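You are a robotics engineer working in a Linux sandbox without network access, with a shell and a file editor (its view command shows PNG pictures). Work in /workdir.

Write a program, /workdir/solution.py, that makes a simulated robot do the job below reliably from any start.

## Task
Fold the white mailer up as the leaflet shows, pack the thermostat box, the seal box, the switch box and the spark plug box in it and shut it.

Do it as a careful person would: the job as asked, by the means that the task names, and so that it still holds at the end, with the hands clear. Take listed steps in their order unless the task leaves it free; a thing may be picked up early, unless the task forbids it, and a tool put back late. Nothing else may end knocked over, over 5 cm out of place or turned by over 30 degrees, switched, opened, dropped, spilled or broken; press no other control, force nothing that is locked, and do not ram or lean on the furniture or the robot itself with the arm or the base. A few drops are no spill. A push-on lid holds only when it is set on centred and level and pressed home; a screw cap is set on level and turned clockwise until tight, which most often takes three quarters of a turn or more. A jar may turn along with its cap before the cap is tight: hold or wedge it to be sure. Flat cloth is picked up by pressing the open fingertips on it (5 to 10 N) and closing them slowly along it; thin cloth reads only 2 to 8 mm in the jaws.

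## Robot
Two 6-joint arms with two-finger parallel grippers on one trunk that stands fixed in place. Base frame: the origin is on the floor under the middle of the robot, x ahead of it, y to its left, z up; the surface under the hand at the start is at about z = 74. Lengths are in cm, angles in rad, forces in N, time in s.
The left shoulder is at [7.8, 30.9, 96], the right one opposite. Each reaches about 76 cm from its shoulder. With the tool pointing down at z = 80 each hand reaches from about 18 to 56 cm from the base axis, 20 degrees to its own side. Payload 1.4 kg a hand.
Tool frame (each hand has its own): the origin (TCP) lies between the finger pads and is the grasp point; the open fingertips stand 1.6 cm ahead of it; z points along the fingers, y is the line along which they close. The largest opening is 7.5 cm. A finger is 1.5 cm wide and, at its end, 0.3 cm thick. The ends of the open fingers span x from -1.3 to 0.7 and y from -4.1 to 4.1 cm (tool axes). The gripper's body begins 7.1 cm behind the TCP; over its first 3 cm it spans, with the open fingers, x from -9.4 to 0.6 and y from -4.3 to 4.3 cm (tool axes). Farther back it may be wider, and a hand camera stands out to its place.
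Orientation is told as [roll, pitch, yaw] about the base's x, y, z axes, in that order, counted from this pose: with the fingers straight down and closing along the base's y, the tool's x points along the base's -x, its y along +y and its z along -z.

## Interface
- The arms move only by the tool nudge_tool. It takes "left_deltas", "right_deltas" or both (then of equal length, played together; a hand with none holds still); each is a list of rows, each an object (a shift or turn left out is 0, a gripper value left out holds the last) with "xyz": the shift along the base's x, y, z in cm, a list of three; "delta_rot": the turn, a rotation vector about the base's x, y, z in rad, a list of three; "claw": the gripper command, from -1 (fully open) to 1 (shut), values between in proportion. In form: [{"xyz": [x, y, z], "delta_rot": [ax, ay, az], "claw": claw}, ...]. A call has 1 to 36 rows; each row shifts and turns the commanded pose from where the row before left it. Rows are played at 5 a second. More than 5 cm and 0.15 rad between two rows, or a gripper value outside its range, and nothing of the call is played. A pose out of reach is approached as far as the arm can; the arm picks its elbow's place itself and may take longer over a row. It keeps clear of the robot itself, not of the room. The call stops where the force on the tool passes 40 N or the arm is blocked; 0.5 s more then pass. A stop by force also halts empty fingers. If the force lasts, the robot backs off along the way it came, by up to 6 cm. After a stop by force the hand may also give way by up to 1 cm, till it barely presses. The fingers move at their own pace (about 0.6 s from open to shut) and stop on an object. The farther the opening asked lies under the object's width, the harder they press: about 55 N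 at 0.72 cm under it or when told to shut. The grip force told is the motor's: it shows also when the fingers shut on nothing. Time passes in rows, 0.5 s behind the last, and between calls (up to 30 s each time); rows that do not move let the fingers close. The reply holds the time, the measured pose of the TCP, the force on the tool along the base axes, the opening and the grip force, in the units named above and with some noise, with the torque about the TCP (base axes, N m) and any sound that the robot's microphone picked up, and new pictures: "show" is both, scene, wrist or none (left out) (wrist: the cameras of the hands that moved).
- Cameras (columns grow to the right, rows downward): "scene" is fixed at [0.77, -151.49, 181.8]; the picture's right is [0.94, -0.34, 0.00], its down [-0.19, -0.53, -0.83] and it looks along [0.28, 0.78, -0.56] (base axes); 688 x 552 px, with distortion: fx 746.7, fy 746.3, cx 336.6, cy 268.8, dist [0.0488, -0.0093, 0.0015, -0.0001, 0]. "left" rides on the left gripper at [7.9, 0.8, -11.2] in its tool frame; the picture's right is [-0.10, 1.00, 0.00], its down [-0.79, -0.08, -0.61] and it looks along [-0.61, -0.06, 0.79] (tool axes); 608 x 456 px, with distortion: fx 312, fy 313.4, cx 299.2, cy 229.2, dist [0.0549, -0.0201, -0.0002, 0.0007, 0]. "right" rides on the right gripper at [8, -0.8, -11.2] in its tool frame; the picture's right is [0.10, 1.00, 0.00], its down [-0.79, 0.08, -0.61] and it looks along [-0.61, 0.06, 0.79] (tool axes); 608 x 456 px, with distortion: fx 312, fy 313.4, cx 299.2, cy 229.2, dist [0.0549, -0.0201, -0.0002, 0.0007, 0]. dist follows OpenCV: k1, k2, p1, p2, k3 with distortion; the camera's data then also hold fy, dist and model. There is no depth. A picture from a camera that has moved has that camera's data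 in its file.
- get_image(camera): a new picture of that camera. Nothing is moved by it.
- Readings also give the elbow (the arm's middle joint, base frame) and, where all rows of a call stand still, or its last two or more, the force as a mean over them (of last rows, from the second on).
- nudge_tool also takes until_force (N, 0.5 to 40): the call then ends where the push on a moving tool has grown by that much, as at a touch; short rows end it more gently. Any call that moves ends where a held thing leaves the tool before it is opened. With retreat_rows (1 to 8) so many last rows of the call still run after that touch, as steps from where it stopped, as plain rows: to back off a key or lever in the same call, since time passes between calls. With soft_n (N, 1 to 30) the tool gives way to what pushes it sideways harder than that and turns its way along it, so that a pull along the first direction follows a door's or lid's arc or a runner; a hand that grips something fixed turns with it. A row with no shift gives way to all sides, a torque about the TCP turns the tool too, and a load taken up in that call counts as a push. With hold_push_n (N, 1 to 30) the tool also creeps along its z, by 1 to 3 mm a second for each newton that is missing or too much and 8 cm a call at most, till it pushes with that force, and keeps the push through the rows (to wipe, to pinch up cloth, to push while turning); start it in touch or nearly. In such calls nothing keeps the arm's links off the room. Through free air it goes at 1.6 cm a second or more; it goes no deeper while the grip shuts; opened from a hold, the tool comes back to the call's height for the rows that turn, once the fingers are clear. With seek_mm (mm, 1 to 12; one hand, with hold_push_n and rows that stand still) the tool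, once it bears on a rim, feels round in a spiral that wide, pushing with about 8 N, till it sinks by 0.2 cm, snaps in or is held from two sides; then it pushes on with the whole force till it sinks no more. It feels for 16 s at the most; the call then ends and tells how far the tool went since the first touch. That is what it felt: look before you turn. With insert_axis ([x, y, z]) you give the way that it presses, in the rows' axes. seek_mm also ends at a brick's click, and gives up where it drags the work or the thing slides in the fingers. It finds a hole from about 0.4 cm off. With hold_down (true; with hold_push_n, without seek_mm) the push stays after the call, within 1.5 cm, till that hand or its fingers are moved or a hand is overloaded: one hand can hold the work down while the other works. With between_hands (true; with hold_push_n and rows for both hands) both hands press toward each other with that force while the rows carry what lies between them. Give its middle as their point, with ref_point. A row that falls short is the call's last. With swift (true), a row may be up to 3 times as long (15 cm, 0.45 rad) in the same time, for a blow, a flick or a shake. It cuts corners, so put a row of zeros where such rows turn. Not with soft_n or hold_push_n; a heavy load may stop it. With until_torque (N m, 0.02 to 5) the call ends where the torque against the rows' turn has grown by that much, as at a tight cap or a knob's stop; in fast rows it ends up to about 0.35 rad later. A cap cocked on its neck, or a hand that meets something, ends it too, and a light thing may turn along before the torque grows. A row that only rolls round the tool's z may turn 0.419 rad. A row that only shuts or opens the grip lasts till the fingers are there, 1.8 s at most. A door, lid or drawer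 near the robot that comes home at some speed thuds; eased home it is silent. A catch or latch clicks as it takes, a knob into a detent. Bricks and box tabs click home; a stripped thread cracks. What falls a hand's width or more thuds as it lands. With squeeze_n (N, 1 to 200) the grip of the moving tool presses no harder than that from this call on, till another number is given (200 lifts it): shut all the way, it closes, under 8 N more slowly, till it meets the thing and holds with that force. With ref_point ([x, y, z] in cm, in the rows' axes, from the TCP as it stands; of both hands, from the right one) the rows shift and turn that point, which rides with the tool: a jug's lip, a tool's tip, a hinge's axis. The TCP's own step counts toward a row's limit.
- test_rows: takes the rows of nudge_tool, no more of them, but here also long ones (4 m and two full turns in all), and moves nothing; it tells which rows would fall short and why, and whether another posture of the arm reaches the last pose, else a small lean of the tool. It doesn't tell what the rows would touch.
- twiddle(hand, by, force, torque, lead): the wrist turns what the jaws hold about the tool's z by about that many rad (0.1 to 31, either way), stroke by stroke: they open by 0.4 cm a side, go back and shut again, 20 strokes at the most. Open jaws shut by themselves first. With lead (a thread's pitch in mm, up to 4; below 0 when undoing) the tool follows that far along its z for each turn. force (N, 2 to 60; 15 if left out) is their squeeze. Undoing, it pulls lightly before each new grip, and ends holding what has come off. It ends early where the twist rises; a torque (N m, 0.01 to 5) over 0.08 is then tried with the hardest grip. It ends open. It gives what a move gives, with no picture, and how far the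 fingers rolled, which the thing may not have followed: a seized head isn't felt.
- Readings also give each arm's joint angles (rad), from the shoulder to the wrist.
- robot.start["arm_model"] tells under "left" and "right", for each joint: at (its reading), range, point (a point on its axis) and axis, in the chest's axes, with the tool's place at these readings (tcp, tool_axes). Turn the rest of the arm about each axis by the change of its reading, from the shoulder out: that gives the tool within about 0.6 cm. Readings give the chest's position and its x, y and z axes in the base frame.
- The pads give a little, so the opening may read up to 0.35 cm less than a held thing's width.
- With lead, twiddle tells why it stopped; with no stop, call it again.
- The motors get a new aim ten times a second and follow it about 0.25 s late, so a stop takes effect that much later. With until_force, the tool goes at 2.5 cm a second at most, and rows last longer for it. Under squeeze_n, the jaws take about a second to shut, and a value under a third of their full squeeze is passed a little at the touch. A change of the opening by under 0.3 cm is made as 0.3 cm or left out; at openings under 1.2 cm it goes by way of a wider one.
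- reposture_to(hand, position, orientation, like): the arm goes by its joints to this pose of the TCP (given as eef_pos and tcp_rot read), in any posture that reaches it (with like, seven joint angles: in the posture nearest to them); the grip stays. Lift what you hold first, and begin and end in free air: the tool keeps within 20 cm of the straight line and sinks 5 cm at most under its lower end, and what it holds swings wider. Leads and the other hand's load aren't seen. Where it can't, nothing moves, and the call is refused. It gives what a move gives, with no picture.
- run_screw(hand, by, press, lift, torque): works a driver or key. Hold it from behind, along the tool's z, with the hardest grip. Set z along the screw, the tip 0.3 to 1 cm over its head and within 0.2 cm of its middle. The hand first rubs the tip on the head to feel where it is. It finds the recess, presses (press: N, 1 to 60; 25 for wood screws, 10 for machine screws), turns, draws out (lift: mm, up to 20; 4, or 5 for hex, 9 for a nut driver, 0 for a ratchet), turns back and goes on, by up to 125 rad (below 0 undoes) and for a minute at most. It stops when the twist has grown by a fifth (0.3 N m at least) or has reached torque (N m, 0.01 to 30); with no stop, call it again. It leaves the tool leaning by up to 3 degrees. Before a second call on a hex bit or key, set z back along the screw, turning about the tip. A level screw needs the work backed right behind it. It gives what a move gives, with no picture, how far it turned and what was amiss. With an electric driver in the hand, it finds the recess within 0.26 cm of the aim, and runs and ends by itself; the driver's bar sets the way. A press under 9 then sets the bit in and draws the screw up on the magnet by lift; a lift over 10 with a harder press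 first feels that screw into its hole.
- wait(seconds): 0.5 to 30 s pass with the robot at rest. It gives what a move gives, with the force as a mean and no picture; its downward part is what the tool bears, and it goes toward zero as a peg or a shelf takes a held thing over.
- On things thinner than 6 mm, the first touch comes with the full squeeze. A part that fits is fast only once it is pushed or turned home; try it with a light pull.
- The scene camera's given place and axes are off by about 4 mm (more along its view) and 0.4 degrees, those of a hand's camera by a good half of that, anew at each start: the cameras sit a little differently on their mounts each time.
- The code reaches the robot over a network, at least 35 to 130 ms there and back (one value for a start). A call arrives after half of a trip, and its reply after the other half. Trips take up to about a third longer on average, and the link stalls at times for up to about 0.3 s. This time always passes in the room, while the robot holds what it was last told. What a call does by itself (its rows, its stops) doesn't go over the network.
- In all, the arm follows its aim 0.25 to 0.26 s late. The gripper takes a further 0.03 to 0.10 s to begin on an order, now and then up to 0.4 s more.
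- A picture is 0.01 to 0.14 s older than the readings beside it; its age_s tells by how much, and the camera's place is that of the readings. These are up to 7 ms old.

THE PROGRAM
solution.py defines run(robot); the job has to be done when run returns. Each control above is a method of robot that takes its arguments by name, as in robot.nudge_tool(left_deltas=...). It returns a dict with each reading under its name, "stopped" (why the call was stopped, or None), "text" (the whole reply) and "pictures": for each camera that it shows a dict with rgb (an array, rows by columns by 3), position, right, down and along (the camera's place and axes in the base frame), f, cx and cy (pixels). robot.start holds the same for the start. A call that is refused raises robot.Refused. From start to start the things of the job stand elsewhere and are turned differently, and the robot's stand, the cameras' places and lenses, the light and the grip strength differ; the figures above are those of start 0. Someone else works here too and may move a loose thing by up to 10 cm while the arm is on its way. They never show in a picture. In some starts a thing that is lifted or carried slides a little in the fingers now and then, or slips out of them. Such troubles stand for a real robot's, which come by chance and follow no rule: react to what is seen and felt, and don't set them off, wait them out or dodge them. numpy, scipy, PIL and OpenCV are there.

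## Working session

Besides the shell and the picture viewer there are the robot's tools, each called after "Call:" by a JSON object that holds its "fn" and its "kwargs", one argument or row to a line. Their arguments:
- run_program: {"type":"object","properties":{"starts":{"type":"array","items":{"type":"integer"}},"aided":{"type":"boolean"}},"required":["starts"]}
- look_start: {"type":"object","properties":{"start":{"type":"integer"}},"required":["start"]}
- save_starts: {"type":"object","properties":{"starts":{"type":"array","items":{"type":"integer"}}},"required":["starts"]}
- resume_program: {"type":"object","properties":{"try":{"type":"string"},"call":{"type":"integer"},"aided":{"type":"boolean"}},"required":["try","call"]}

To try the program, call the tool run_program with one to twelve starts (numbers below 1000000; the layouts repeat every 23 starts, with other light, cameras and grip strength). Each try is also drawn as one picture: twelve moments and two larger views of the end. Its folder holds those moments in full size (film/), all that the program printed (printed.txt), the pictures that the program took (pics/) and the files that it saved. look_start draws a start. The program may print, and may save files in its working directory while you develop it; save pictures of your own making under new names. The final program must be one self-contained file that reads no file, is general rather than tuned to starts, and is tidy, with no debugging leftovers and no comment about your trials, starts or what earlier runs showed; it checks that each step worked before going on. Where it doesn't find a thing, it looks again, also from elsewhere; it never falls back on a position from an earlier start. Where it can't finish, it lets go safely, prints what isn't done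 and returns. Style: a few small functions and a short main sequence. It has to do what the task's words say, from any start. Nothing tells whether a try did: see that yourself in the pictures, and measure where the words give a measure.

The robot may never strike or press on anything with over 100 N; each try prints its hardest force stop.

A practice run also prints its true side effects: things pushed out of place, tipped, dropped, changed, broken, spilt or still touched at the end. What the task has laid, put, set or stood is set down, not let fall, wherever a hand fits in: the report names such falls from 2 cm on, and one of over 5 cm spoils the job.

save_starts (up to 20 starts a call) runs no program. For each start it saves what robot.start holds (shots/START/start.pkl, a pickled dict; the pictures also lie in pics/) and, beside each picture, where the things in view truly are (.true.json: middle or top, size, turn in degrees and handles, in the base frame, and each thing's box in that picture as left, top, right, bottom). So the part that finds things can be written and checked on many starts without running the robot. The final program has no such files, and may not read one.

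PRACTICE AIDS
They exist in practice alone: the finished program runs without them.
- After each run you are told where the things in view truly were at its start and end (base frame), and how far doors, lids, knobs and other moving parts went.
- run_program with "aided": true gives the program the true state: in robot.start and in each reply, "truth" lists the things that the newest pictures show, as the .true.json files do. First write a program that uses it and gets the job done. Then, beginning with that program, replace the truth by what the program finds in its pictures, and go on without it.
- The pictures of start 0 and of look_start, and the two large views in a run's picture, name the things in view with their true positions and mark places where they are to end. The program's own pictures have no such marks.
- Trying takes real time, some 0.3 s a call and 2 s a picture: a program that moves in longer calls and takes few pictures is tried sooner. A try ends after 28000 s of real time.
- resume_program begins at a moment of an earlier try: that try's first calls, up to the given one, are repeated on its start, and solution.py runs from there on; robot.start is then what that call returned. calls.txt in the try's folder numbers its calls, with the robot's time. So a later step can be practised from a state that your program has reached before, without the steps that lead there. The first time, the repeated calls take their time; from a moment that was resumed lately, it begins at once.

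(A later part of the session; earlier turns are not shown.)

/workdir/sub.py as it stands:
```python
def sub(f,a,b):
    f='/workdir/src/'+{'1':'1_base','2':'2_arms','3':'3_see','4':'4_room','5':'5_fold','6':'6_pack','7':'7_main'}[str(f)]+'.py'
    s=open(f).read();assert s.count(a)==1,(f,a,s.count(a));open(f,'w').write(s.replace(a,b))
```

```bash
cd /workdir && ./build final && cat src/5_fold.py && cat src/7_main.py
```

```text
# ---------------------------------------------------------------- folding the walls

def arms_of(bot, direction):
    """The arm on the side to which a direction points, and the other one."""
    return bot.arms if direction[1] > 0 else bot.arms[::-1]


def peel(bot, mailer, flap):
    """Raise a flat flap's edge: one pad presses behind the crease, the other draws the edge to it."""
    arm = arms_of(bot, mailer.pose[:3, 1])[0]
    y, way, length, inside = (-5.15, 1, 5.7, 1.05) if flap == 'front' else (20.91, -1, 5.19, 1.3)

    def at(slope, width, z=0, press=0, **options):
        C = mailer.pose @ frame([-3, y, 0], Rz(90 * way))
        R = Ry(slope - 2.3) @ aim(0, 0, -90 * way)
        return Step(C, V(inside, 0, THICK + z), R, V(0, 0, -press), width, way, **options)

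    lift = [V(inside, 0, 0) + polar(angle, length) for angle in np.linspace(5, 45, 9)]
    lift = [(np.arctan2(z, x) / D, np.hypot(x, z)) for x, _, z in lift]
    for squeeze in (15, 12, 18, 15):
        approach(bot, mailer, arm, lambda: at(10 * way, OPEN, 6.5))
        bot.move(arm, at(0, OPEN, 2.5), at(0, OPEN, 1.5), speed=6, free=True)
        bot.settle(arm)
        bot.move(arm, at(0, OPEN), at(0, OPEN, 0, 23, rows=3, twist=(0, -20, 0)), speed=2)
        bot.move(arm, at(0, inside + length, 0, 23, twist=(0, -20, 0), ask=0), rest=4, squeeze_n=squeeze)
        bot.move(arm, *[at(*pose, 0, 23, twist=(0, 30, 0), ask=length - 1.2) for pose in lift], speed=8, rest=0)
        held, slope = arm.opening > length - 0.8, lift[-1][0]
        bot.wait(2 if held else 0.5)
        bot.move(arm, at(slope, OPEN, 0, 23), at(slope, OPEN), at(slope, OPEN, 5), speed=8, rest=0, squeeze_n=200)
        mailer.touched(0.7)
        mailer.expect({flap: 18 if held else 6}, 6)
        if held:
            return
    raise Stuck(f'the edge of the {flap} flap does not come up')


def sweep(bot, arm, C, tool, radius, start, end, load, most):
    """Push a flap round its crease C and hold it there; the push grows while the fingertip lags."""
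    goal, at, arm.load = start, start, load
    for _ in range(16):
        last, goal = goal, min(end, max(goal, at + 28))
        bot.move(arm, *[Step(C, polar(t, radius) - polar(t + 90, 0.45), tool(t),
                             along=polar(t + 90 - (last - at) / 2, 1 / radius))
                        for t in np.linspace(last, goal, 4)[1:]], speed=8, rest=0)
        x, _, z = tf(inv(C), arm.tip(arm.q)[:3, 3])
        at = wrap(np.arctan2(z, x) / D - 90) + 90 + np.arctan2(0.45, radius) / D
        if at > end - 2.5:
            break
        normal = C[:3, :3] @ polar(at + 90, 1)
        stiffness = radius ** 2 / (normal @ arm.compliance() @ normal)
        arm.load = np.clip(arm.load + 0.7 * (goal - at) * D * stiffness, 0, most)
    bot.wait(3)


def slide_under(bot, mailer, arm, name, shift, R, edge):
    """Bring the shut fingertips along the table under a raised edge; returns the crease's frame."""
    def C():
        return mailer.crease(name) @ frame([0, shift, 0])

    approach(bot, mailer, arm, lambda: Step(C(), V(edge + 3.2, 0, 7), R, w=0))
    bot.move(arm, Step(C(), V(edge + 1.7, 0, 1), R), Step(C(), V(edge + 1.2, 0, 0.35), R), speed=8, free=True)
    bot.move(arm, Step(C(), V(edge - 1.1, 0, 0.35), R))
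    return C()


def fold_back(bot, mailer):
    """Lift the lid by its tuck flap, reach under it and fold the back wall."""
    mailer.face(V(1, 0, 0))
    arm, holder = arms_of(bot, mailer.pose[:3, 1])
    flat = mailer.angle['back'] < 35
    for flap in ('front', 'tuck'):
        if flat and mailer.angle[flap] < 11:
            peel(bot, mailer, flap)

    def hold(z, push=(0, 0, 0)):
        return Step(mailer.pose, V(0, -2.8, THICK + z), aim(80, 54, -90), push, w=0, rows=3)

    def tool(t):
        return aim(193, np.interp(t, (90, 150), (58, 42)), 90)

    go_home(bot, arm)
    approach(bot, mailer, holder, lambda: hold(7))
    bot.move(holder, hold(1), hold(0), hold(0, (0, 4, -21)), speed=5)
    C = mailer.crease('back')
    if flat:
        C = slide_under(bot, mailer, arm, 'back', 0, tool(0), 20.9)
        path = [*zip(np.linspace(5, 92, 12), np.linspace(19.8, 18.4, 12)), (75, 19), (55, 19.5), (35, 18)]
        bot.move(arm, *[Step(C, polar(*point), tool(0)) for point in path], speed=12, rest=0)
    else:
        bot.travel({arm: Step(C, V(24, 0, 7), tool(0), w=0)})
    bot.move(arm, Step(C, polar(12, 12), tool(0)), Step(C, V(4.7, 0, 0.8), tool(0)), speed=12)
    sweep(bot, arm, C, tool, 4.6, 30, 163, 14, 80)
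    bot.move(arm, *[Step(C, polar(t, 5), tool(t)) for t in (150, 130, 110, 90, 65)],
             Step(C, V(14, 0, 3), tool(0)), Step(C, V(22, 0, 14), tool(0)), speed=9, rest=0)
    rise(bot, [holder], 10)
    mailer.touched()
    mailer.expect({'back': 90, 'lid': 0, 'tuck': 15, '+back ear': -28, '-back ear': -28}, 8)
    mailer.expect({'+wing': 0, '-wing': 0}, 3)
    look(bot, mailer, 'back')
    return mailer.angle['back'] > 78


def fold_front(bot, mailer):
    """The holder comes in leaning away from the lid, and only stands up once it presses."""
    mailer.face(V(1, 0, 0))
    holder, arm = arms_of(bot, mailer.pose[:3, 1])
    if mailer.angle['front'] < 11:
        peel(bot, mailer, 'front')

    def hold(x, y, z, tilt=18, push=(0, 0, 0)):
        return Step(mailer.pose, V(x, y, z), Rx(tilt) @ aim(-5, 25, 5), push, w=0, rows=3)

    def tool(t):
        return aim(168, np.interp(t, (60, 150), (60, 55)), -90)

    approach(bot, mailer, holder, lambda: hold(-4, -3, 26, 0))
    bot.move(holder, hold(-3.5, -3, 16, 9), hold(-2.5, -1, 7), hold(-1, 1.3, 1.3), speed=12, free=True)
    bot.move(holder, hold(-1, 1.3, THICK), hold(-1, 1.3, THICK, 18, (0, 0, -14)), speed=3, rest=0)
    bot.move(holder, hold(-1, 1.3, THICK, 0, (0, -3, -16)), speed=7)
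    C = slide_under(bot, mailer, arm, 'front', 1.5, tool(0), 5.7)
    sweep(bot, arm, C, tool, 4.6, 15, 150, 12, 80)
    bot.move(arm, *[Step(C, polar(t, 5), tool(t)) for t in (130, 110, 90, 65)],
             Step(C, V(9, 0, 12), tool(0)), speed=8, rest=0)
    bot.move(holder, hold(-1, 1.3, THICK, 16, (0, 0, -12)), hold(-1, 1.3, THICK, 16), hold(-2.5, 0.5, 7, 16),
             hold(-3.5, -3, 16, 9), hold(-4, -3, 26, 0), speed=12, rest=0)
    mailer.touched()
    mailer.expect({'front': 85, '+front ear': -8, '-front ear': -8}, 8)
    look(bot, mailer, 'front')
    return 70 < mailer.angle['front'] < 110


def front_grip(pose, z=0, **options):
    return Step(pose, V(-4, -5.15, 3.1 + z), aim(0, 28), **options)


def wall_grip(pose, y=-1, z=2.2, **options):
    return Step(pose, V(8.49, y, z), Rx(30) @ aim(180, 0, -90), **options)


def take_front(bot, mailer, arm):
    """Grip the front wall, turn the tray's front to the robot and press it on the table."""
    def wall():
        return mailer.pose @ frame([0, -4.5 * np.cos(mailer.angle['front'] * D), 0])

    approach(bot, mailer, arm, lambda: front_grip(wall(), 20, w=4))
    bot.move(arm, front_grip(wall(), 5), speed=12, free=True)
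    bot.move(arm, front_grip(wall()), speed=6)
    bot.grip(arm, 0, squeeze=40)
    if not 0.1 < arm.opening < 0.6:
        raise Stuck('the front wall is not in the fingers')
    start, end = planar(*mailer.place), planar(*TRAY)
    poses = [between(start, end, share) @ mailer.mirror for share in np.linspace(0, 1, 7)]
    bot.move(arm, *[front_grip(pose, 0.3) for pose in poses], speed=12)
    bot.move(arm, front_grip(poses[-1]), front_grip(poses[-1], push=(0, 0, -16), rows=3), speed=5)
    mailer.touched(1, TRAY)
    mailer.expect({'front': 90}, 2)


def leave_front(bot, mailer, arm):
    bot.move(arm, here(arm), rest=0)
    bot.grip(arm, 3)
    bot.move(arm, front_grip(mailer.pose @ frame([-2, 0, 0]), 5),
             front_grip(mailer.pose @ frame([-10, -2, 0]), 12), speed=12, rest=0)


def take_wall(bot, mailer, arm):
    """Grip the finished wall on the -x side and press it on the table."""
    def side():
        return mailer.pose @ MIRROR

    approach(bot, mailer, arm, lambda: wall_grip(side() @ frame([5, 0, 0]), -4, 12, w=3.4))
    bot.move(arm, wall_grip(side(), -2, 7.5), wall_grip(side()), speed=8, free=True)
    bot.grip(arm, 0, squeeze=40)
    if not 0.6 < arm.opening < 1.3:
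        raise Stuck('the side wall is not in the fingers')
    bot.move(arm, wall_grip(side(), push=(0, 0, -15), rows=3))
    mailer.touched(0.4)


def leave_wall(bot, pose, arm):
    bot.move(arm, here(arm), rest=0)
    bot.grip(arm, 2.6)
    bot.move(arm, wall_grip(pose, -2.5, 8), wall_grip(pose @ frame([5, 0, 0]), -5, 13), speed=10, rest=0)


def backstop(mailer, arm, y=5.9, x=0, z=3):
    """The shut fingertips behind the back wall, from this arm's side and as slantwise as it reaches."""
    side = mailer.pose @ (WORLD if mailer.pose[:3, 0] @ arm.own[:3, 1] < 0 else MIRROR)
    for heading in range(195, 179, -3):
        q = arm.solve(Step(side, V(11, 8.3, 3), aim(heading, 55, -90)).T, 0.01)
        if q is not None and q[3] < 1.28:
            break
    return Step(side, V(x, y, z), aim(heading, 55, -90), w=0)


def brace(bot, mailer, arm, x=0, y=5.9):
    bot.travel({arm: backstop(mailer, arm, 6.8, 16, 6)})
    bot.move(arm, backstop(mailer, arm, 8.3, 11), backstop(mailer, arm, 8.3, 7), backstop(mailer, arm, y, x), speed=10)


def unbrace(bot, mailer, arm):
    bot.move(arm, backstop(mailer, arm, 7, 6), backstop(mailer, arm, 6.8, 15, 7), speed=10, rest=0)


def stand_back(bot, mailer, arm):
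    """Push the back wall upright again after its ear has bent it back."""
    for y in (5.1, 4.6, 4.1):
        brace(bot, mailer, arm, 6, y)
        unbrace(bot, mailer, arm)
        bot.travel({arm: side_grip(mailer, V(17, 0, 7), 58, tilt=12)})
        mailer.expect({'back': 88}, 8)
        mailer.expect({'lid': 0}, 1.5)
        check_place(bot, mailer, arm)
        if mailer.angle['back'] > 85:
            return


def fold_in(bot, mailer, arm, flap, y, radius, axes, start, end):
    """Fold an ear or a wing in from the +x side; axes gives the tool's in the mailer's frame."""
    def C():
        return mailer.crease(flap) @ frame([0, y, 0])

    def tool(t):
        return C()[:3, :3].T @ mailer.pose[:3, :3] @ axes(np.clip(t / 90, 0, 1))

    approach(bot, mailer, arm, lambda: Step(C(), polar(start, 4.1) + polar(start + 18, 7), tool(0), w=0))
    bot.move(arm, Step(C(), polar(start, 4.1), tool(0)), speed=8, free=True)
    sweep(bot, arm, C(), tool, radius, start, end, 3, 25)
    bot.move(arm, *[Step(C(), polar(t, radius + 0.1), tool(t)) for t in (125, 100, 70)],
             Step(C(), V(9, 0, 4.5), tool(70)), speed=9, rest=0)
    mailer.expect({flap: 87}, 6)


def fold_ears(bot, mailer, arm):
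    """Fold both ears in until they are seen to stay there, then push them square."""
    def at(x, z):
        return Step(mailer.pose, V(x, 0, z), aim(180, 55), w=4)

    ears = {'+front ear': (-7.9, lambda share: aim(180, 55)),
            '+back ear': (7.9, lambda share: aim(168 - 30 * share, 55, 14 - 10 * share))}
    out = list(ears)
    for _ in range(4):
        for flap in out:
            y, axes = ears[flap]
            fold_in(bot, mailer, arm, flap, y, 3.1, axes, min(mailer.angle[flap], -5) - 24, 152)
        bot.travel({arm: at(24, 7)})
        mailer.see([bot.view(arm)], ears)
        out = [flap for flap in ears if mailer.angle[flap] < 55]
        if not out:
            return bot.move(arm, at(14, 5), at(11.5, 2.8), at(7.6, 2.8), at(12, 3.5), speed=9, rest=0)
    raise Stuck('an ear does not stay in')


def side_grip(mailer, p, lean, width=0, push=(0, 0, 0), tilt=30):
    """The inner fingertip at p, counted from the crease of the +x side flap."""
    return Step(mailer.crease('+outer') @ frame([0, -1, 0]), p, Rx(tilt) @ aim(180, lean, -90), push, w=width, finger=1)


def raise_side(bot, mailer, arm, holder, tip):
    """Bring the side flap up and over the ears; the holder tips the tray to let a finger under it."""
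    def low(x, z):
        return side_grip(mailer, V(x, 0, z), 58, tilt=12)

    def up(u):
        t = 25 + 67 * u
        return side_grip(mailer, polar(t, 10.4 - 1.5 * u) - polar(t + 90, 0.4), 58 - 28 * u, 4.2 * u * u,
                         polar(t + 90, 1), 12 + 18 * u)

    def over(t):
        radius, width = np.interp(t, (140, 195), (3.1, 2.1)), np.interp(t, (170, 195), (4.2, 3.3))
        return side_grip(mailer, V(0, 0, 5.81) + polar(t, radius) - polar(t + 90, 0.35), 43 - t / 7, width,
                         polar(t + 90, 3.5 + bot.retrying))

    approach(bot, mailer, arm, lambda: low(17, 7))
    rest, tipped = here(holder), mailer.pose @ tip @ inv(mailer.pose) @ here(holder).T
    pressing = here(holder, push=(0, 0, -17), rows=3)
    bot.move(holder, rest, Step(WORLD, tipped[:3, 3], tipped[:3, :3]), speed=6)
    bot.move(arm, low(15, 1.2), low(10.6, 0.8), speed=7, free=True)
    bot.both({arm: [low(10.6, 2.5)], holder: [rest, pressing]}, speed=5)
    bot.move(arm, *map(up, np.linspace(0, 1, 6)), speed=10, rest=0)
    bot.move(arm, *map(over, (110, 130, 150, 170, 185, 195)), speed=4, rest=0)


def catch_side(bot, mailer, arm):
    """Stand a rolled side flap that has sprung back up again, with a finger on either side of it."""
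    def astride(angle, out=0):
        return side_grip(mailer, polar(angle + 21, 6) + polar(angle, out), 105 - angle, 3.7, tilt=angle / 3)

    start = min(mailer.angle['+outer'], 90)
    approach(bot, mailer, arm, lambda: astride(start, 8))
    bot.move(arm, astride(start, 2), *[astride(angle) for angle in np.linspace(start, 90, 5)], speed=5, rest=0)


def roll(bot, mailer, arm):
    """Push the end of the side flap down inside the tray; tells whether it is then pinched to the wall."""
    path = ((-2.6, 4, 10, (1, 0, -3)), (-2.8, 2.4, 3, (1, 0, -1)), (-3, 1.1, 0, (0, 0, 0)))
    mailer.expect({'+outer': 51, '+top': 48, '+inner': 64}, 8)
    bot.move(arm, *[side_grip(mailer, V(x, 0, z), lean, 3.3, push) for x, z, lean, push in path], speed=4, rest=0)
    bot.move(arm, side_grip(mailer, V(-2.3, 0, 1.1), 0, 2.5), side_grip(mailer, V(-0.8, 0, 1.1), 0, 0.8),
             speed=2, rest=0, squeeze_n=35)
    bot.grip(arm, 0, squeeze=35)
    return arm.opening > 0.5


def seat(bot, mailer, arm):
    """Stroke the rolled wall down in a light grip until its tab clicks."""
    for squeeze, press in ((7, 14), (7, 18), (12, 22), (7, 18), (16, 24), (12, 22)):
        with suppress(Stuck):
            bot.grip(arm, 1.5)
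            bot.move(arm, wall_grip(mailer.pose, z=2.8), rest=0)
            bot.grip(arm, 0.9 - squeeze / 60, squeeze)
            bot.wait(0.5)
            bot.move(arm, wall_grip(mailer.pose, push=(0, 0, -press), rows=4))
            bot.move(arm, wall_grip(mailer.pose, z=1.8), rest=0)
        if 'click' in bot.heard:
            return True
    return False


def fold_side(bot, mailer, number):
    """Ears in and wall rolled on the +x side, holding the front wall or the finished side."""
    if mailer.locked_sides == number:
        return True
    first, flat = number == 1, mailer.angle['+outer'] < 25
    rolled = not flat and mailer.angle['+inner'] > 35
    holder, arm = arms_of(bot, -(planar(*TRAY) @ mailer.mirror)[:3, 0])
    (take_front if first else take_wall)(bot, mailer, holder)
    check_place(bot, mailer, arm)
    if flat:
        fold_ears(bot, mailer, arm)
    if first:
        stand_back(bot, mailer, arm)
    bot.heard = ''
    if rolled:
        catch_side(bot, mailer, arm)
    else:
        raise_side(bot, mailer, arm, holder, about((-8.8, 5.15, 0), Rx(-5) @ Ry(-5)) if first else
                   about((-8.8, 0, 0), Ry(-7.5)) @ frame([0, 0, 0.3]))
    pinched = roll(bot, mailer, arm)
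    bot.move(holder, here(holder, push=(0, 0, -6), rows=3))
    if pinched and seat(bot, mailer, arm):
        mailer.locked_sides = number
        mailer.expect({'+top': 83, '+inner': 97}, 0.3)
        mailer.expect(dict.fromkeys(('+outer', '+front ear', '+back ear', 'back', 'front'), 89.5), 0.3)
    leave_wall(bot, mailer.pose, arm)
    if first:
        leave_front(bot, mailer, holder)
    else:
        leave_wall(bot, mailer.pose @ MIRROR, holder)
    mailer.touched()
    look(bot, mailer, '+outer')
    if mailer.angle['+outer'] < 70:
        mailer.locked_sides = number - 1
    return mailer.locked_sides == number
# ---------------------------------------------------------------- the job

def let_go(bot, arm):
    """Put back a box that is held, or let go of the card, and draw the hand back along its fingers."""
    arm.bias = np.zeros(6)
    bot.move(arm, here(arm), rest=0)
    if arm.taken_at is not None:
        rise(bot, [arm], 9.5)
        set_down(bot, arm, arm.taken_at)
    elif arm.opening > 0.1:
        release(bot, arm, 2)
    tip = arm.tip(arm.goal)
    for back in (16, 12, 8, 4):
        away = Step(WORLD, tf(tip, [0, 0, -back]) + V(0, 0, back / 8), tip[:3, :3])
        if away.T[2, 3] < TABLE + 27 and arm.ik(away.T, arm.goal) is not None:
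            return bot.move(arm, away, speed=8, rest=0)


def back_off(bot):
    """The hand that was at work leaves first, while the other still holds."""
    for arm in (bot.busy, bot.other(bot.busy)):
        with suppress(Stuck):
            let_go(bot, arm)


def put_in_place(bot, mailer, boxes):
    """Bring the mailer back if it has been moved, in the way that its state allows."""
    def off(place):
        return np.any(V(*gap(planar(*place), planar(*mailer.place))) > (2.8, 9 * D))

    if max(mailer.angle['+outer'], mailer.angle['-outer']) > 70:
        if off(TRAY) and mailer.angle['lid'] < 30:
            mirror = mailer.mirror
            work_from(mailer, bot.right)
            take_front(bot, mailer, bot.left)
            leave_front(bot, mailer, bot.left)
            mailer.face((planar(*mailer.place) @ mirror)[:3, 0])
            look(bot, mailer)
    elif off(work_place(mailer)) and mailer.angle['back'] < 35:
        position(bot, mailer, boxes)
    elif off(work_place(mailer)) and mailer.angle['front'] < 70:
        arm = arms_of(bot, mailer.pose[:3, 1])[0]
        mailer.face(V(-1, 0, 0))
        take_tuck(bot, mailer, arm)
        bot.move(arm, here(arm), rest=0)
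        mailer.touched(1, work_place(mailer))
        bot.move(arm, tuck_grip(mailer), speed=6)
        leave_tuck(bot, mailer, arm)
        look(bot, mailer)


def attempt(bot, mailer, boxes, step, *arguments):
    """Repeat a step until it tells that it worked."""
    trouble = 'it did not come out right'
    for count in range(6):
        bot.retrying = count > 0
        try:
            if step not in (survey, position):
                put_in_place(bot, mailer, boxes)
            if step(bot, mailer, *arguments) in (None, True):
                return
        except Stuck as error:
            trouble = error
            back_off(bot)
            mailer.touched(1)
            look(bot, mailer)
    raise Stuck(trouble)


def other_side(bot, mailer):
    mailer.face(-mailer.pose[:3, 0])


def the_boxes():
    return [
        Box('thermostat box', (5.6, 5.2, 2.6), lambda blue, green: blue > 0.45, (3.5, 3.5, 0.9, 0.3)),
        Box('switch box', (5.8, 3.2, 2.6), lambda blue, green: (green < -0.14) & (blue < -0.1), (3, 3, 0.8, 0.3)),
        Box('seal box', (6, 4, 1.8), lambda blue, green: (green > 0.13) & (blue > 0), (4.3, 4.3, 1, 2.9)),
        Box('spark plug box', (8.5, 2.3, 2.3), lambda blue, green: (blue < -0.25) & (green > 0.06), (2.9, 2.1, 0.7, 2.9), 20)]


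def job(bot, boxes):
    return [('find the mailer', survey), ('make room', position, boxes),
            ('fold the back wall', fold_back), ('fold the front wall', fold_front),
            ('fold the first side', fold_side, 1), ('turn to the other side', other_side),
            ('fold the second side', fold_side, 2),
            *[(f'pack the {box.name}', pack, box) for box in boxes],
            ('fold the left wing', fold_wing, bot.left), ('fold the right wing', fold_wing, bot.right),
            ('fold the tuck flap', fold_tuck, bot.left), ('shut the lid', shut, bot.left, boxes)]


def run(robot):
    bot, boxes = Bot(robot), the_boxes()
    mailer, steps = Mailer(bot.arms), job(bot, boxes)
    try:
        while steps:
            attempt(bot, mailer, boxes, *steps[0][1:])
            steps.pop(0)
    except (Stuck, robot.Refused) as error:
        back_off(bot)
        print(f'Stopped: {error}. Not done:', ', '.join(step[0] for step in steps))
```

```bash
cd /workdir && cat dev.py && cat S && cat e10.py | head -150
```

```text
# ======== development wrapper
import sys, pickle, base64, zlib, time as _time, traceback
np.set_printoptions(precision=2, suppress=True, linewidth=200)
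RESUME = None
STOP = ''
DEV = {}
SHORT = {'front wall':'F','back wall':'B','lid':'Lid','tuck flap':'T','front ear':'fe','back ear':'be','outer wall':'o','wall top':'t','inner wall':'i','lid wing':'w'}
MINE = {'front':'F','back':'B','lid':'Lid','tuck':'T','front ear':'fe','back ear':'be','outer':'o','top':'t','inner':'i','wing':'w'}
def log(*a):
    with open('log.txt', 'a') as f: print(*a, file=f)
def where():
    f = sys._getframe(); o = []
    while f:
        if f.f_code.co_filename == where.__code__.co_filename and f.f_lineno < log.__code__.co_firstlineno and f.f_code.co_name not in ('send','move','both','play','run','attempt','firmly','view','see','<listcomp>','<lambda>','update'):
            o.append('%s:%d' % (f.f_code.co_name, f.f_lineno))
        f = f.f_back
    return '>'.join(o[::-1])
class Counted:
    def __init__(s, robot):
        s.r = robot; s.n = 0; s.Refused = robot.Refused; s.start = robot.start; s.T = {}; s.shown = {}; s.clock = 0; s.note(robot.start)
    def note(s, r):
        t = r.get('truth') or []; s.fresh = set()
        for x in (t['things'] if isinstance(t, dict) else t):
            n = x['name']
            if 'now' in x and n.startswith('white'):
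                n = n[13:]; pre = ''
                if n.startswith(('left', 'right')): pre = n[0].upper(); n = n.split(' ', 1)[1]
                s.T[pre + SHORT[n]] = x['now']; s.fresh.add(pre + SHORT[n])
            elif 'centre' in x and 'yaw' in x:
                k = 'M' if n == 'white mailer' else n.split()[0][:6]
                s.T[k] = V(*x['centre'][:2], x['yaw'], x['centre'][2] - 74, x['tilt']); s.fresh.add(k)
    def changes(s):
        o = []
        for k, v in s.T.items():
            old = s.shown.get(k)
            if np.ndim(v):
                if old is None or np.any(np.abs(v - old) > (.25, .25, 1.5, .25, 1.5)): o.append('%s(%.1f %.1f %.0f z%.1f t%.0f)' % (k, *v)); s.shown[k] = v
            elif abs(v - (old or 0)) >= 3: o.append('%s=%.0f' % (k, v)); s.shown[k] = v
        return ' '.join(o)
    def __getattr__(s, k):
        def f(*a, **kw):
            s.n += 1; r = getattr(s.r, k)(*a, **kw); s.note(r); s.clock = r.get('clock', s.clock)
            extra = [t for t in r.get('text', '').split('\n') if t and k != 'get_image' and not t.startswith(('left_', 'right_', 'chest', 'clock', 'left joints', 'right joints', 'stops so far'))]
            o = ''
            if 'bot' in DEV and k == 'nudge_tool':
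                B = DEV['mailer'].pose
                for arm in DEV['bot'].arms:
                    if arm.name + '_deltas' in kw:
                        q = np.array(r[arm.name + '_joint angles'])[JOINTS]; p = tf(inv(B), arm.tip(q)[:3, 3]); g = tf(inv(B), arm.tip(arm.goal)[:3, 3])
                        o += ' %s(%.1f %.1f %.1f)e(%.1f %.1f %.1f)F(%.0f %.0f %.0f)o%.2f' % (arm.name[0].upper(), *p, *(p - g), *(B[:3, :3].T @ r[arm.name + '_ft_force']), r[arm.name + '_opening'])
            if k != 'get_image': log('%d t%.0f %s%s |' % (s.n, s.clock, where(), o), s.changes(), '>>' + str(extra) if extra else '')
            return r
        return f
_view = Bot.view
def view(self, arm):
    picture = self.robot.get_image(camera=arm.name)['pictures'][arm.name]
    v = View(arm, picture); v.n = self.robot.n; M = DEV['mailer']
    with open('views.pkl', 'ab') as f:
        pickle.dump(dict(n=v.n, arm=arm.name, q=arm.q, backlash=arm.backlash, where=where(), T=dict(self.robot.T), fresh=self.robot.fresh, cam={k: x for k, x in picture.items() if k != 'rgb'},
                         mailer={k: x for k, x in M.__dict__.items() if k != 'arms'}), f)
    return v
Bot.view = view
def true_angle(M, name):
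    T = DEV['bot'].robot.T
    if name[0] in '+-': return T.get('RL'[int((name[0] == '+') != (M.mirror[0, 0] > 0))] + MINE[name[1:]])
    return T.get(MINE[name])
_fit, _update, _find, _judge = Mailer.fit, Mailer.update, Box.find, Mailer.judge
def fit(self, *a):
    r = _fit(self, *a); DEV.setdefault('shares', []).append('%.2f' % r[0]); return r
def update(self, v):
    t0 = _time.process_time(); DEV['shares'] = []; ok = _update(self, v); T = DEV['bot'].robot.T
    e = self.place - T['M'][:3] if 'M' in T else self.place.copy(); e[2] = wrap(e[2])
    bad = ' '.join('%s %.0f/%.0f' % (n, self.angle[n], true_angle(self, n)) for n in FLAPS if true_angle(self, n) is not None and abs(self.angle[n] - true_angle(self, n)) > 4)
    log('%d   see %s %s %s %s err(%.2f %.2f %.1f) sd %.2f cpu %.1f' % (v.n, v.arm.name[0], where(), '/'.join(DEV['shares']), 'ok' if ok else 'NO', *e, np.sqrt(self.cov[48, 48] + self.cov[49, 49]), _time.process_time() - t0), bad)
    return ok
def find_box(self, views, *a):
    t0 = _time.process_time(); ok = _find(self, views, *a); t = DEV['bot'].robot.T.get(self.name.split()[0][:6])
    e = self.place - t[:3] if t is not None else self.place.copy(); e[2] = (e[2] + self.period / 2) % self.period - self.period / 2
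    log('%d   box %s %s %s err(%.2f %.2f %.0f) cpu %.1f' % (views[-1].n, self.name[:6], where(), 'ok' if ok else 'NO', *e, _time.process_time() - t0))
    return ok
def judge(self, views, flap):
    a = self.angle[flap]; r = _judge(self, views, flap)
    if r: log('  JUDGE', flap, round(a), '->', self.angle[flap], 'true', true_angle(self, flap))
    return r
Mailer.fit, Mailer.update, Box.find, Mailer.judge = fit, update, find_box, judge
_stuck = Stuck.__init__
def stuck(self, *a): log('STUCK', where(), *a); _stuck(self, *a)
Stuck.__init__ = stuck
_run, _job, _attempt, _Bot, _Mailer = run, job, attempt, Bot.__init__, Mailer.__init__
class Done(Exception): pass
class Noted:
    def __init__(s, step, f): s.step, s.f = step, f
    def __call__(s, *a): return s.f(*a)
    def __eq__(s, o): return s.step is o
def bot_init(self, robot): _Bot(self, robot); DEV['bot'] = self
def mailer_init(self, arms): _Mailer(self, arms); DEV['mailer'] = self
Bot.__init__, Mailer.__init__ = bot_init, mailer_init
def job(bot, boxes):
    steps = _job(bot, boxes); DEV['steps'] = list(steps); DEV['boxes'] = steps[1][2]; ck = DEV.get('ck')
    if ck:
        for arm, d in zip(bot.arms, ck['arms']): arm.__dict__.update(d)
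        DEV['mailer'].__dict__.update(ck['mailer']); bot.reply = ck['reply']; bot.robot.T.update(ck['T'])
        for box, p in zip(DEV['boxes'], ck['boxes']): box.place = p
        steps = steps[[s[0] for s in steps].index(ck['name']):]
    return steps
def attempt(bot, mailer, boxes, step, *arguments):
    k, name = next((k, s[0]) for k, s in enumerate(DEV['steps']) if s[1] is step and all(a is b for a, b in zip(s[2:], arguments)) and not DEV.get(k))
    DEV[k] = True
    slim = lambda r: {k: v for k, v in r.items() if k not in ('truth', 'text', 'pictures')}
    start = dict(slim(bot.robot.start), text='', pictures={n: {k: v for k, v in p.items() if k != 'rgb'} for n, p in bot.robot.start['pictures'].items()})
    pickle.dump(dict(name=name, n=bot.robot.n, start=start, reply=slim(bot.reply), arms=[a.__dict__ for a in bot.arms], T=bot.robot.T,
                     mailer={k: v for k, v in mailer.__dict__.items() if k != 'arms'}, boxes=[b.place for b in DEV['boxes']]), open('ck%02d.pkl' % k, 'wb'))
    if STOP and STOP in name: raise Done()
    log('## %d %s (call %d)' % (k, name, bot.robot.n))
    def noted(*a):
        r = step(*a)
        if r is not None and not r: log('NOT OK', name)
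        return r
    noted.step = step
    _attempt(bot, mailer, boxes, Noted(step, noted), *arguments)
def run(robot):
    robot = Counted(robot)
    if RESUME:
        ck = DEV['ck'] = min(pickle.loads(zlib.decompress(base64.b64decode(RESUME))), key=lambda c: sum(np.abs(np.array(c['reply'][k]) - robot.start[k]).sum() for k in ('left_joint angles', 'right_joint angles')) + abs(c['reply']['clock'] - robot.start['clock']) / 100); robot.start = ck['start']; robot.n = ck['n']
    try:
        _run(robot); log('END')
    except Done: log('STOPPED')
    except Exception: log('CRASH', traceback.format_exc()); print(traceback.format_exc())
#!/bin/bash
# ./S run : summary of each start
for d in runs/$1_start*; do echo "== $d $(grep -o '^[0-9]* t[0-9]*' $d/log.txt | tail -1) peels $(grep -c 'peel:[0-9]*>wait' $d/log.txt) drags $(grep -c 'drag:[0-9]*>approach:[0-9]*>travel' $d/log.txt)"; grep -E '^(##|STUCK|NOT OK|  JUDGE|CRASH|END|STOPPED)|see . .* NO err|>>' $d/log.txt | grep -v "heard: click'\]$" | awk '/^##/{h=$0;next}{if(h)print h;h="";print}' | sed -E 's/ [LR]\([^|]*\|//; s/ cpu [0-9.]+//' | cut -c1-${W:-200} | head -${N:-14}; done
from sub import sub
sub(3,'''        """Give up the expected angle of a flap if another one explains both the areas and the edges better."""
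        def area(angle):
            return sum(view.agreement(self.faces(self.place, view.eye, self.angle | {flap: angle})) for view in views)

        def edges(angle):
            self.angle[flap] = angle
            return sum(self.fit(view, self.place, self.cov)[0] for view in views)

        expected = self.angle[flap]
        least = area(expected) + 6
        best = self.angle[flap] = max([expected, *(a for a in range(-70, 121, 10) if area(a) > least)], key=edges)
        if best != expected:
            self.expect({flap: best}, 8)
        return best != expected
''','''        """Give up the expected angle of a flap if another one explains both the areas and the edges better."""
        def area(option):
            return sum(view.agreement(self.faces(self.place, view.eye, expected | option)) for view in views)

        def edges(option):
            self.angle = expected | option
            return sum(self.fit(view, self.place, self.cov)[0] for view in views)

        expected, options = self.angle, [{flap: angle} for angle in range(-70, 121, 10)]
        if flap == '+outer':
            options += [option | {'+top': 5, '+inner': 5} for option in options]
        least = area({}) + 6
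        best = max([{}, *(option for option in options if area(option) > least)], key=edges)
        self.angle = expected
        self.expect(best, 8)
        return bool(best)
''')
sub(5,"def fold_in(bot, mailer, arm, flap, y, axes, start, end):","def fold_in(bot, mailer, arm, flap, y, radius, axes, start, end):")
sub(5,"""lambda: Step(C(), polar(start, 4.1) + polar(start + 18, 7), tool(0), w=0))
    bot.move(arm, Step(C(), polar(start, 4.1), tool(0)), speed=8, free=True)
    sweep(bot, arm, C(), tool, 3.7, start, end, 3, 25)
    bot.move(arm, *[Step(C(), polar(t, 3.8), tool(t)) for t in (125, 100, 70)],""",
"""lambda: Step(C(), polar(start, 4.1) + polar(start + 18, 7), tool(0), w=0))
    bot.move(arm, Step(C(), polar(start, 4.1), tool(0)), speed=8, free=True)
    sweep(bot, arm, C(), tool, radius, start, end, 3, 25)
    bot.move(arm, *[Step(C(), polar(t, radius + 0.1), tool(t)) for t in (125, 100, 70)],""")
sub(5,"""    ears = {'+front ear': (-8.2, lambda share: aim(180, 55)),
            '+back ear': (8.2, lambda share: aim(168 - 30 * share, 55, 14 - 10 * share))}
    for _ in range(4):
        for flap, (y, axes) in ears.items():
            if mailer.angle[flap] < 55:
                fold_in(bot, mailer, arm, flap, y, axes, min(mailer.angle[flap], -5) - 24, 152)
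        bot.travel({arm: at(24, 7)})
        mailer.see([bot.view(arm)], ears)
        if all(mailer.angle[flap] >= 55 for flap in ears):
""","""    ears = {'+front ear': (-7.9, lambda share: aim(180, 55)),
            '+back ear': (7.9, lambda share: aim(168 - 30 * share, 55, 14 - 10 * share))}
    out = list(ears)
    for _ in range(4):
        for flap in out:
            y, axes = ears[flap]
            fold_in(bot, mailer, arm, flap, y, 3.1, axes, min(mailer.angle[flap], -5) - 24, 152)
        bot.travel({arm: at(24, 7)})
        mailer.see([bot.view(arm)], ears)
        out = [flap for flap in ears if mailer.angle[flap] < 55]
        if not out:
""")
sub(6,"fold_in(bot, mailer, arm, '+wing', 16, lambda share: aim(168 - 38 * share, 62, 14 - 10 * share), -22, 170)",
"fold_in(bot, mailer, arm, '+wing', 16, 3.7, lambda share: aim(168 - 38 * share, 62, 14 - 10 * share), -22, 170)")
sub(5,'''    """Bring the flat side flap up and over the ears; the holder tips the tray to let a finger under it."""
    def low(x, z):
        return side_grip(mailer, V(x, 0, z), 58, tilt=12)
''','''    """Bring the side flap up and over the ears; the holder tips the tray to let a finger under it."""
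    def low(x, z):
        return side_grip(mailer, V(x, 0, z), 58, tilt=12)

    def up(u):
        t = 25 + 67 * u
        return side_grip(mailer, polar(t, 10.4 - 1.5 * u) - polar(t + 90, 0.4), 58 - 28 * u, 4.2 * u * u,
                         polar(t + 90, 1), 12 + 18 * u)

    def over(t):
        radius, width = np.interp(t, (140, 195), (3.1, 2.1)), np.interp(t, (170, 195), (4.2, 3.3))
        return side_grip(mailer, V(0, 0, 5.81) + polar(t, radius) - polar(t + 90, 0.35), 43 - t / 7, width,
                         polar(t + 90, 3.5 + bot.retrying))
''')
sub(5,'''    bot.move(arm, *[side_grip(mailer, polar(t, 10.4 - 2.5 * u) - polar(t + 90, 0.4), 58 - 28 * u, 3.4 * u * u,
                              polar(t + 90, 1), 12 + 18 * u)
                    for u, t in zip(np.linspace(0, 1, 6), np.linspace(25, 92, 6))], speed=10, rest=0)
    bot.move(arm, *[side_grip(mailer, V(0, 0, 5.81) + polar(t, 2.1) - polar(t + 90, 0.35), 43 - t / 7, 3.3, polar(t + 90, 3.5))
                    for t in (110, 130, 150, 170, 185, 195)], speed=4, rest=0)
''','''    bot.move(arm, *map(up, np.linspace(0, 1, 6)), speed=10, rest=0)
    bot.move(arm, *map(over, (110, 130, 150, 170, 185, 195)), speed=4, rest=0)
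''')
sub(5,'''    """Push the end of the side flap down inside the tray and pinch it to the wall."""''',
'''    """Push the end of the side flap down inside the tray; tells whether it is then pinched to the wall."""''')
sub(5,"""    bot.grip(arm, 0, squeeze=35)
""","""    bot.grip(arm, 0, squeeze=35)
    return arm.opening > 0.5
""")
sub(5,"""    first, flat = number == 1, mailer.angle['+outer'] < 25
""","""    first, flat = number == 1, mailer.angle['+outer'] < 25
    rolled = not flat and mailer.angle['+inner'] > 35
""")
sub(5,"""    if flat:
        raise_side(bot, mailer, arm, holder, about((-8.8, 5.15, 0), Rx(-5) @ Ry(-5)) if first else
                   about((-8.8, 0, 0), Ry(-7.5)) @ frame([0, 0, 0.3]))
    else:
        catch_side(bot, mailer, arm)
    roll(bot, mailer, arm)
    bot.move(holder, here(holder, push=(0, 0, -6), rows=3))
    if seat(bot, mailer, arm):
""","""    if rolled:
        catch_side(bot, mailer, arm)
    else:
        raise_side(bot, mailer, arm, holder, about((-8.8, 5.15, 0), Rx(-5) @ Ry(-5)) if first else
                   about((-8.8, 0, 0), Ry(-7.5)) @ frame([0, 0, 0.3]))
    pinched = roll(bot, mailer, arm)
    bot.move(holder, here(holder, push=(0, 0, -6), rows=3))
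    if pinched and seat(bot, mailer, arm):
""")
```

```bash
cd /workdir && STOP='pack the thermostat' ./build dev
```

```text
(no output)
```

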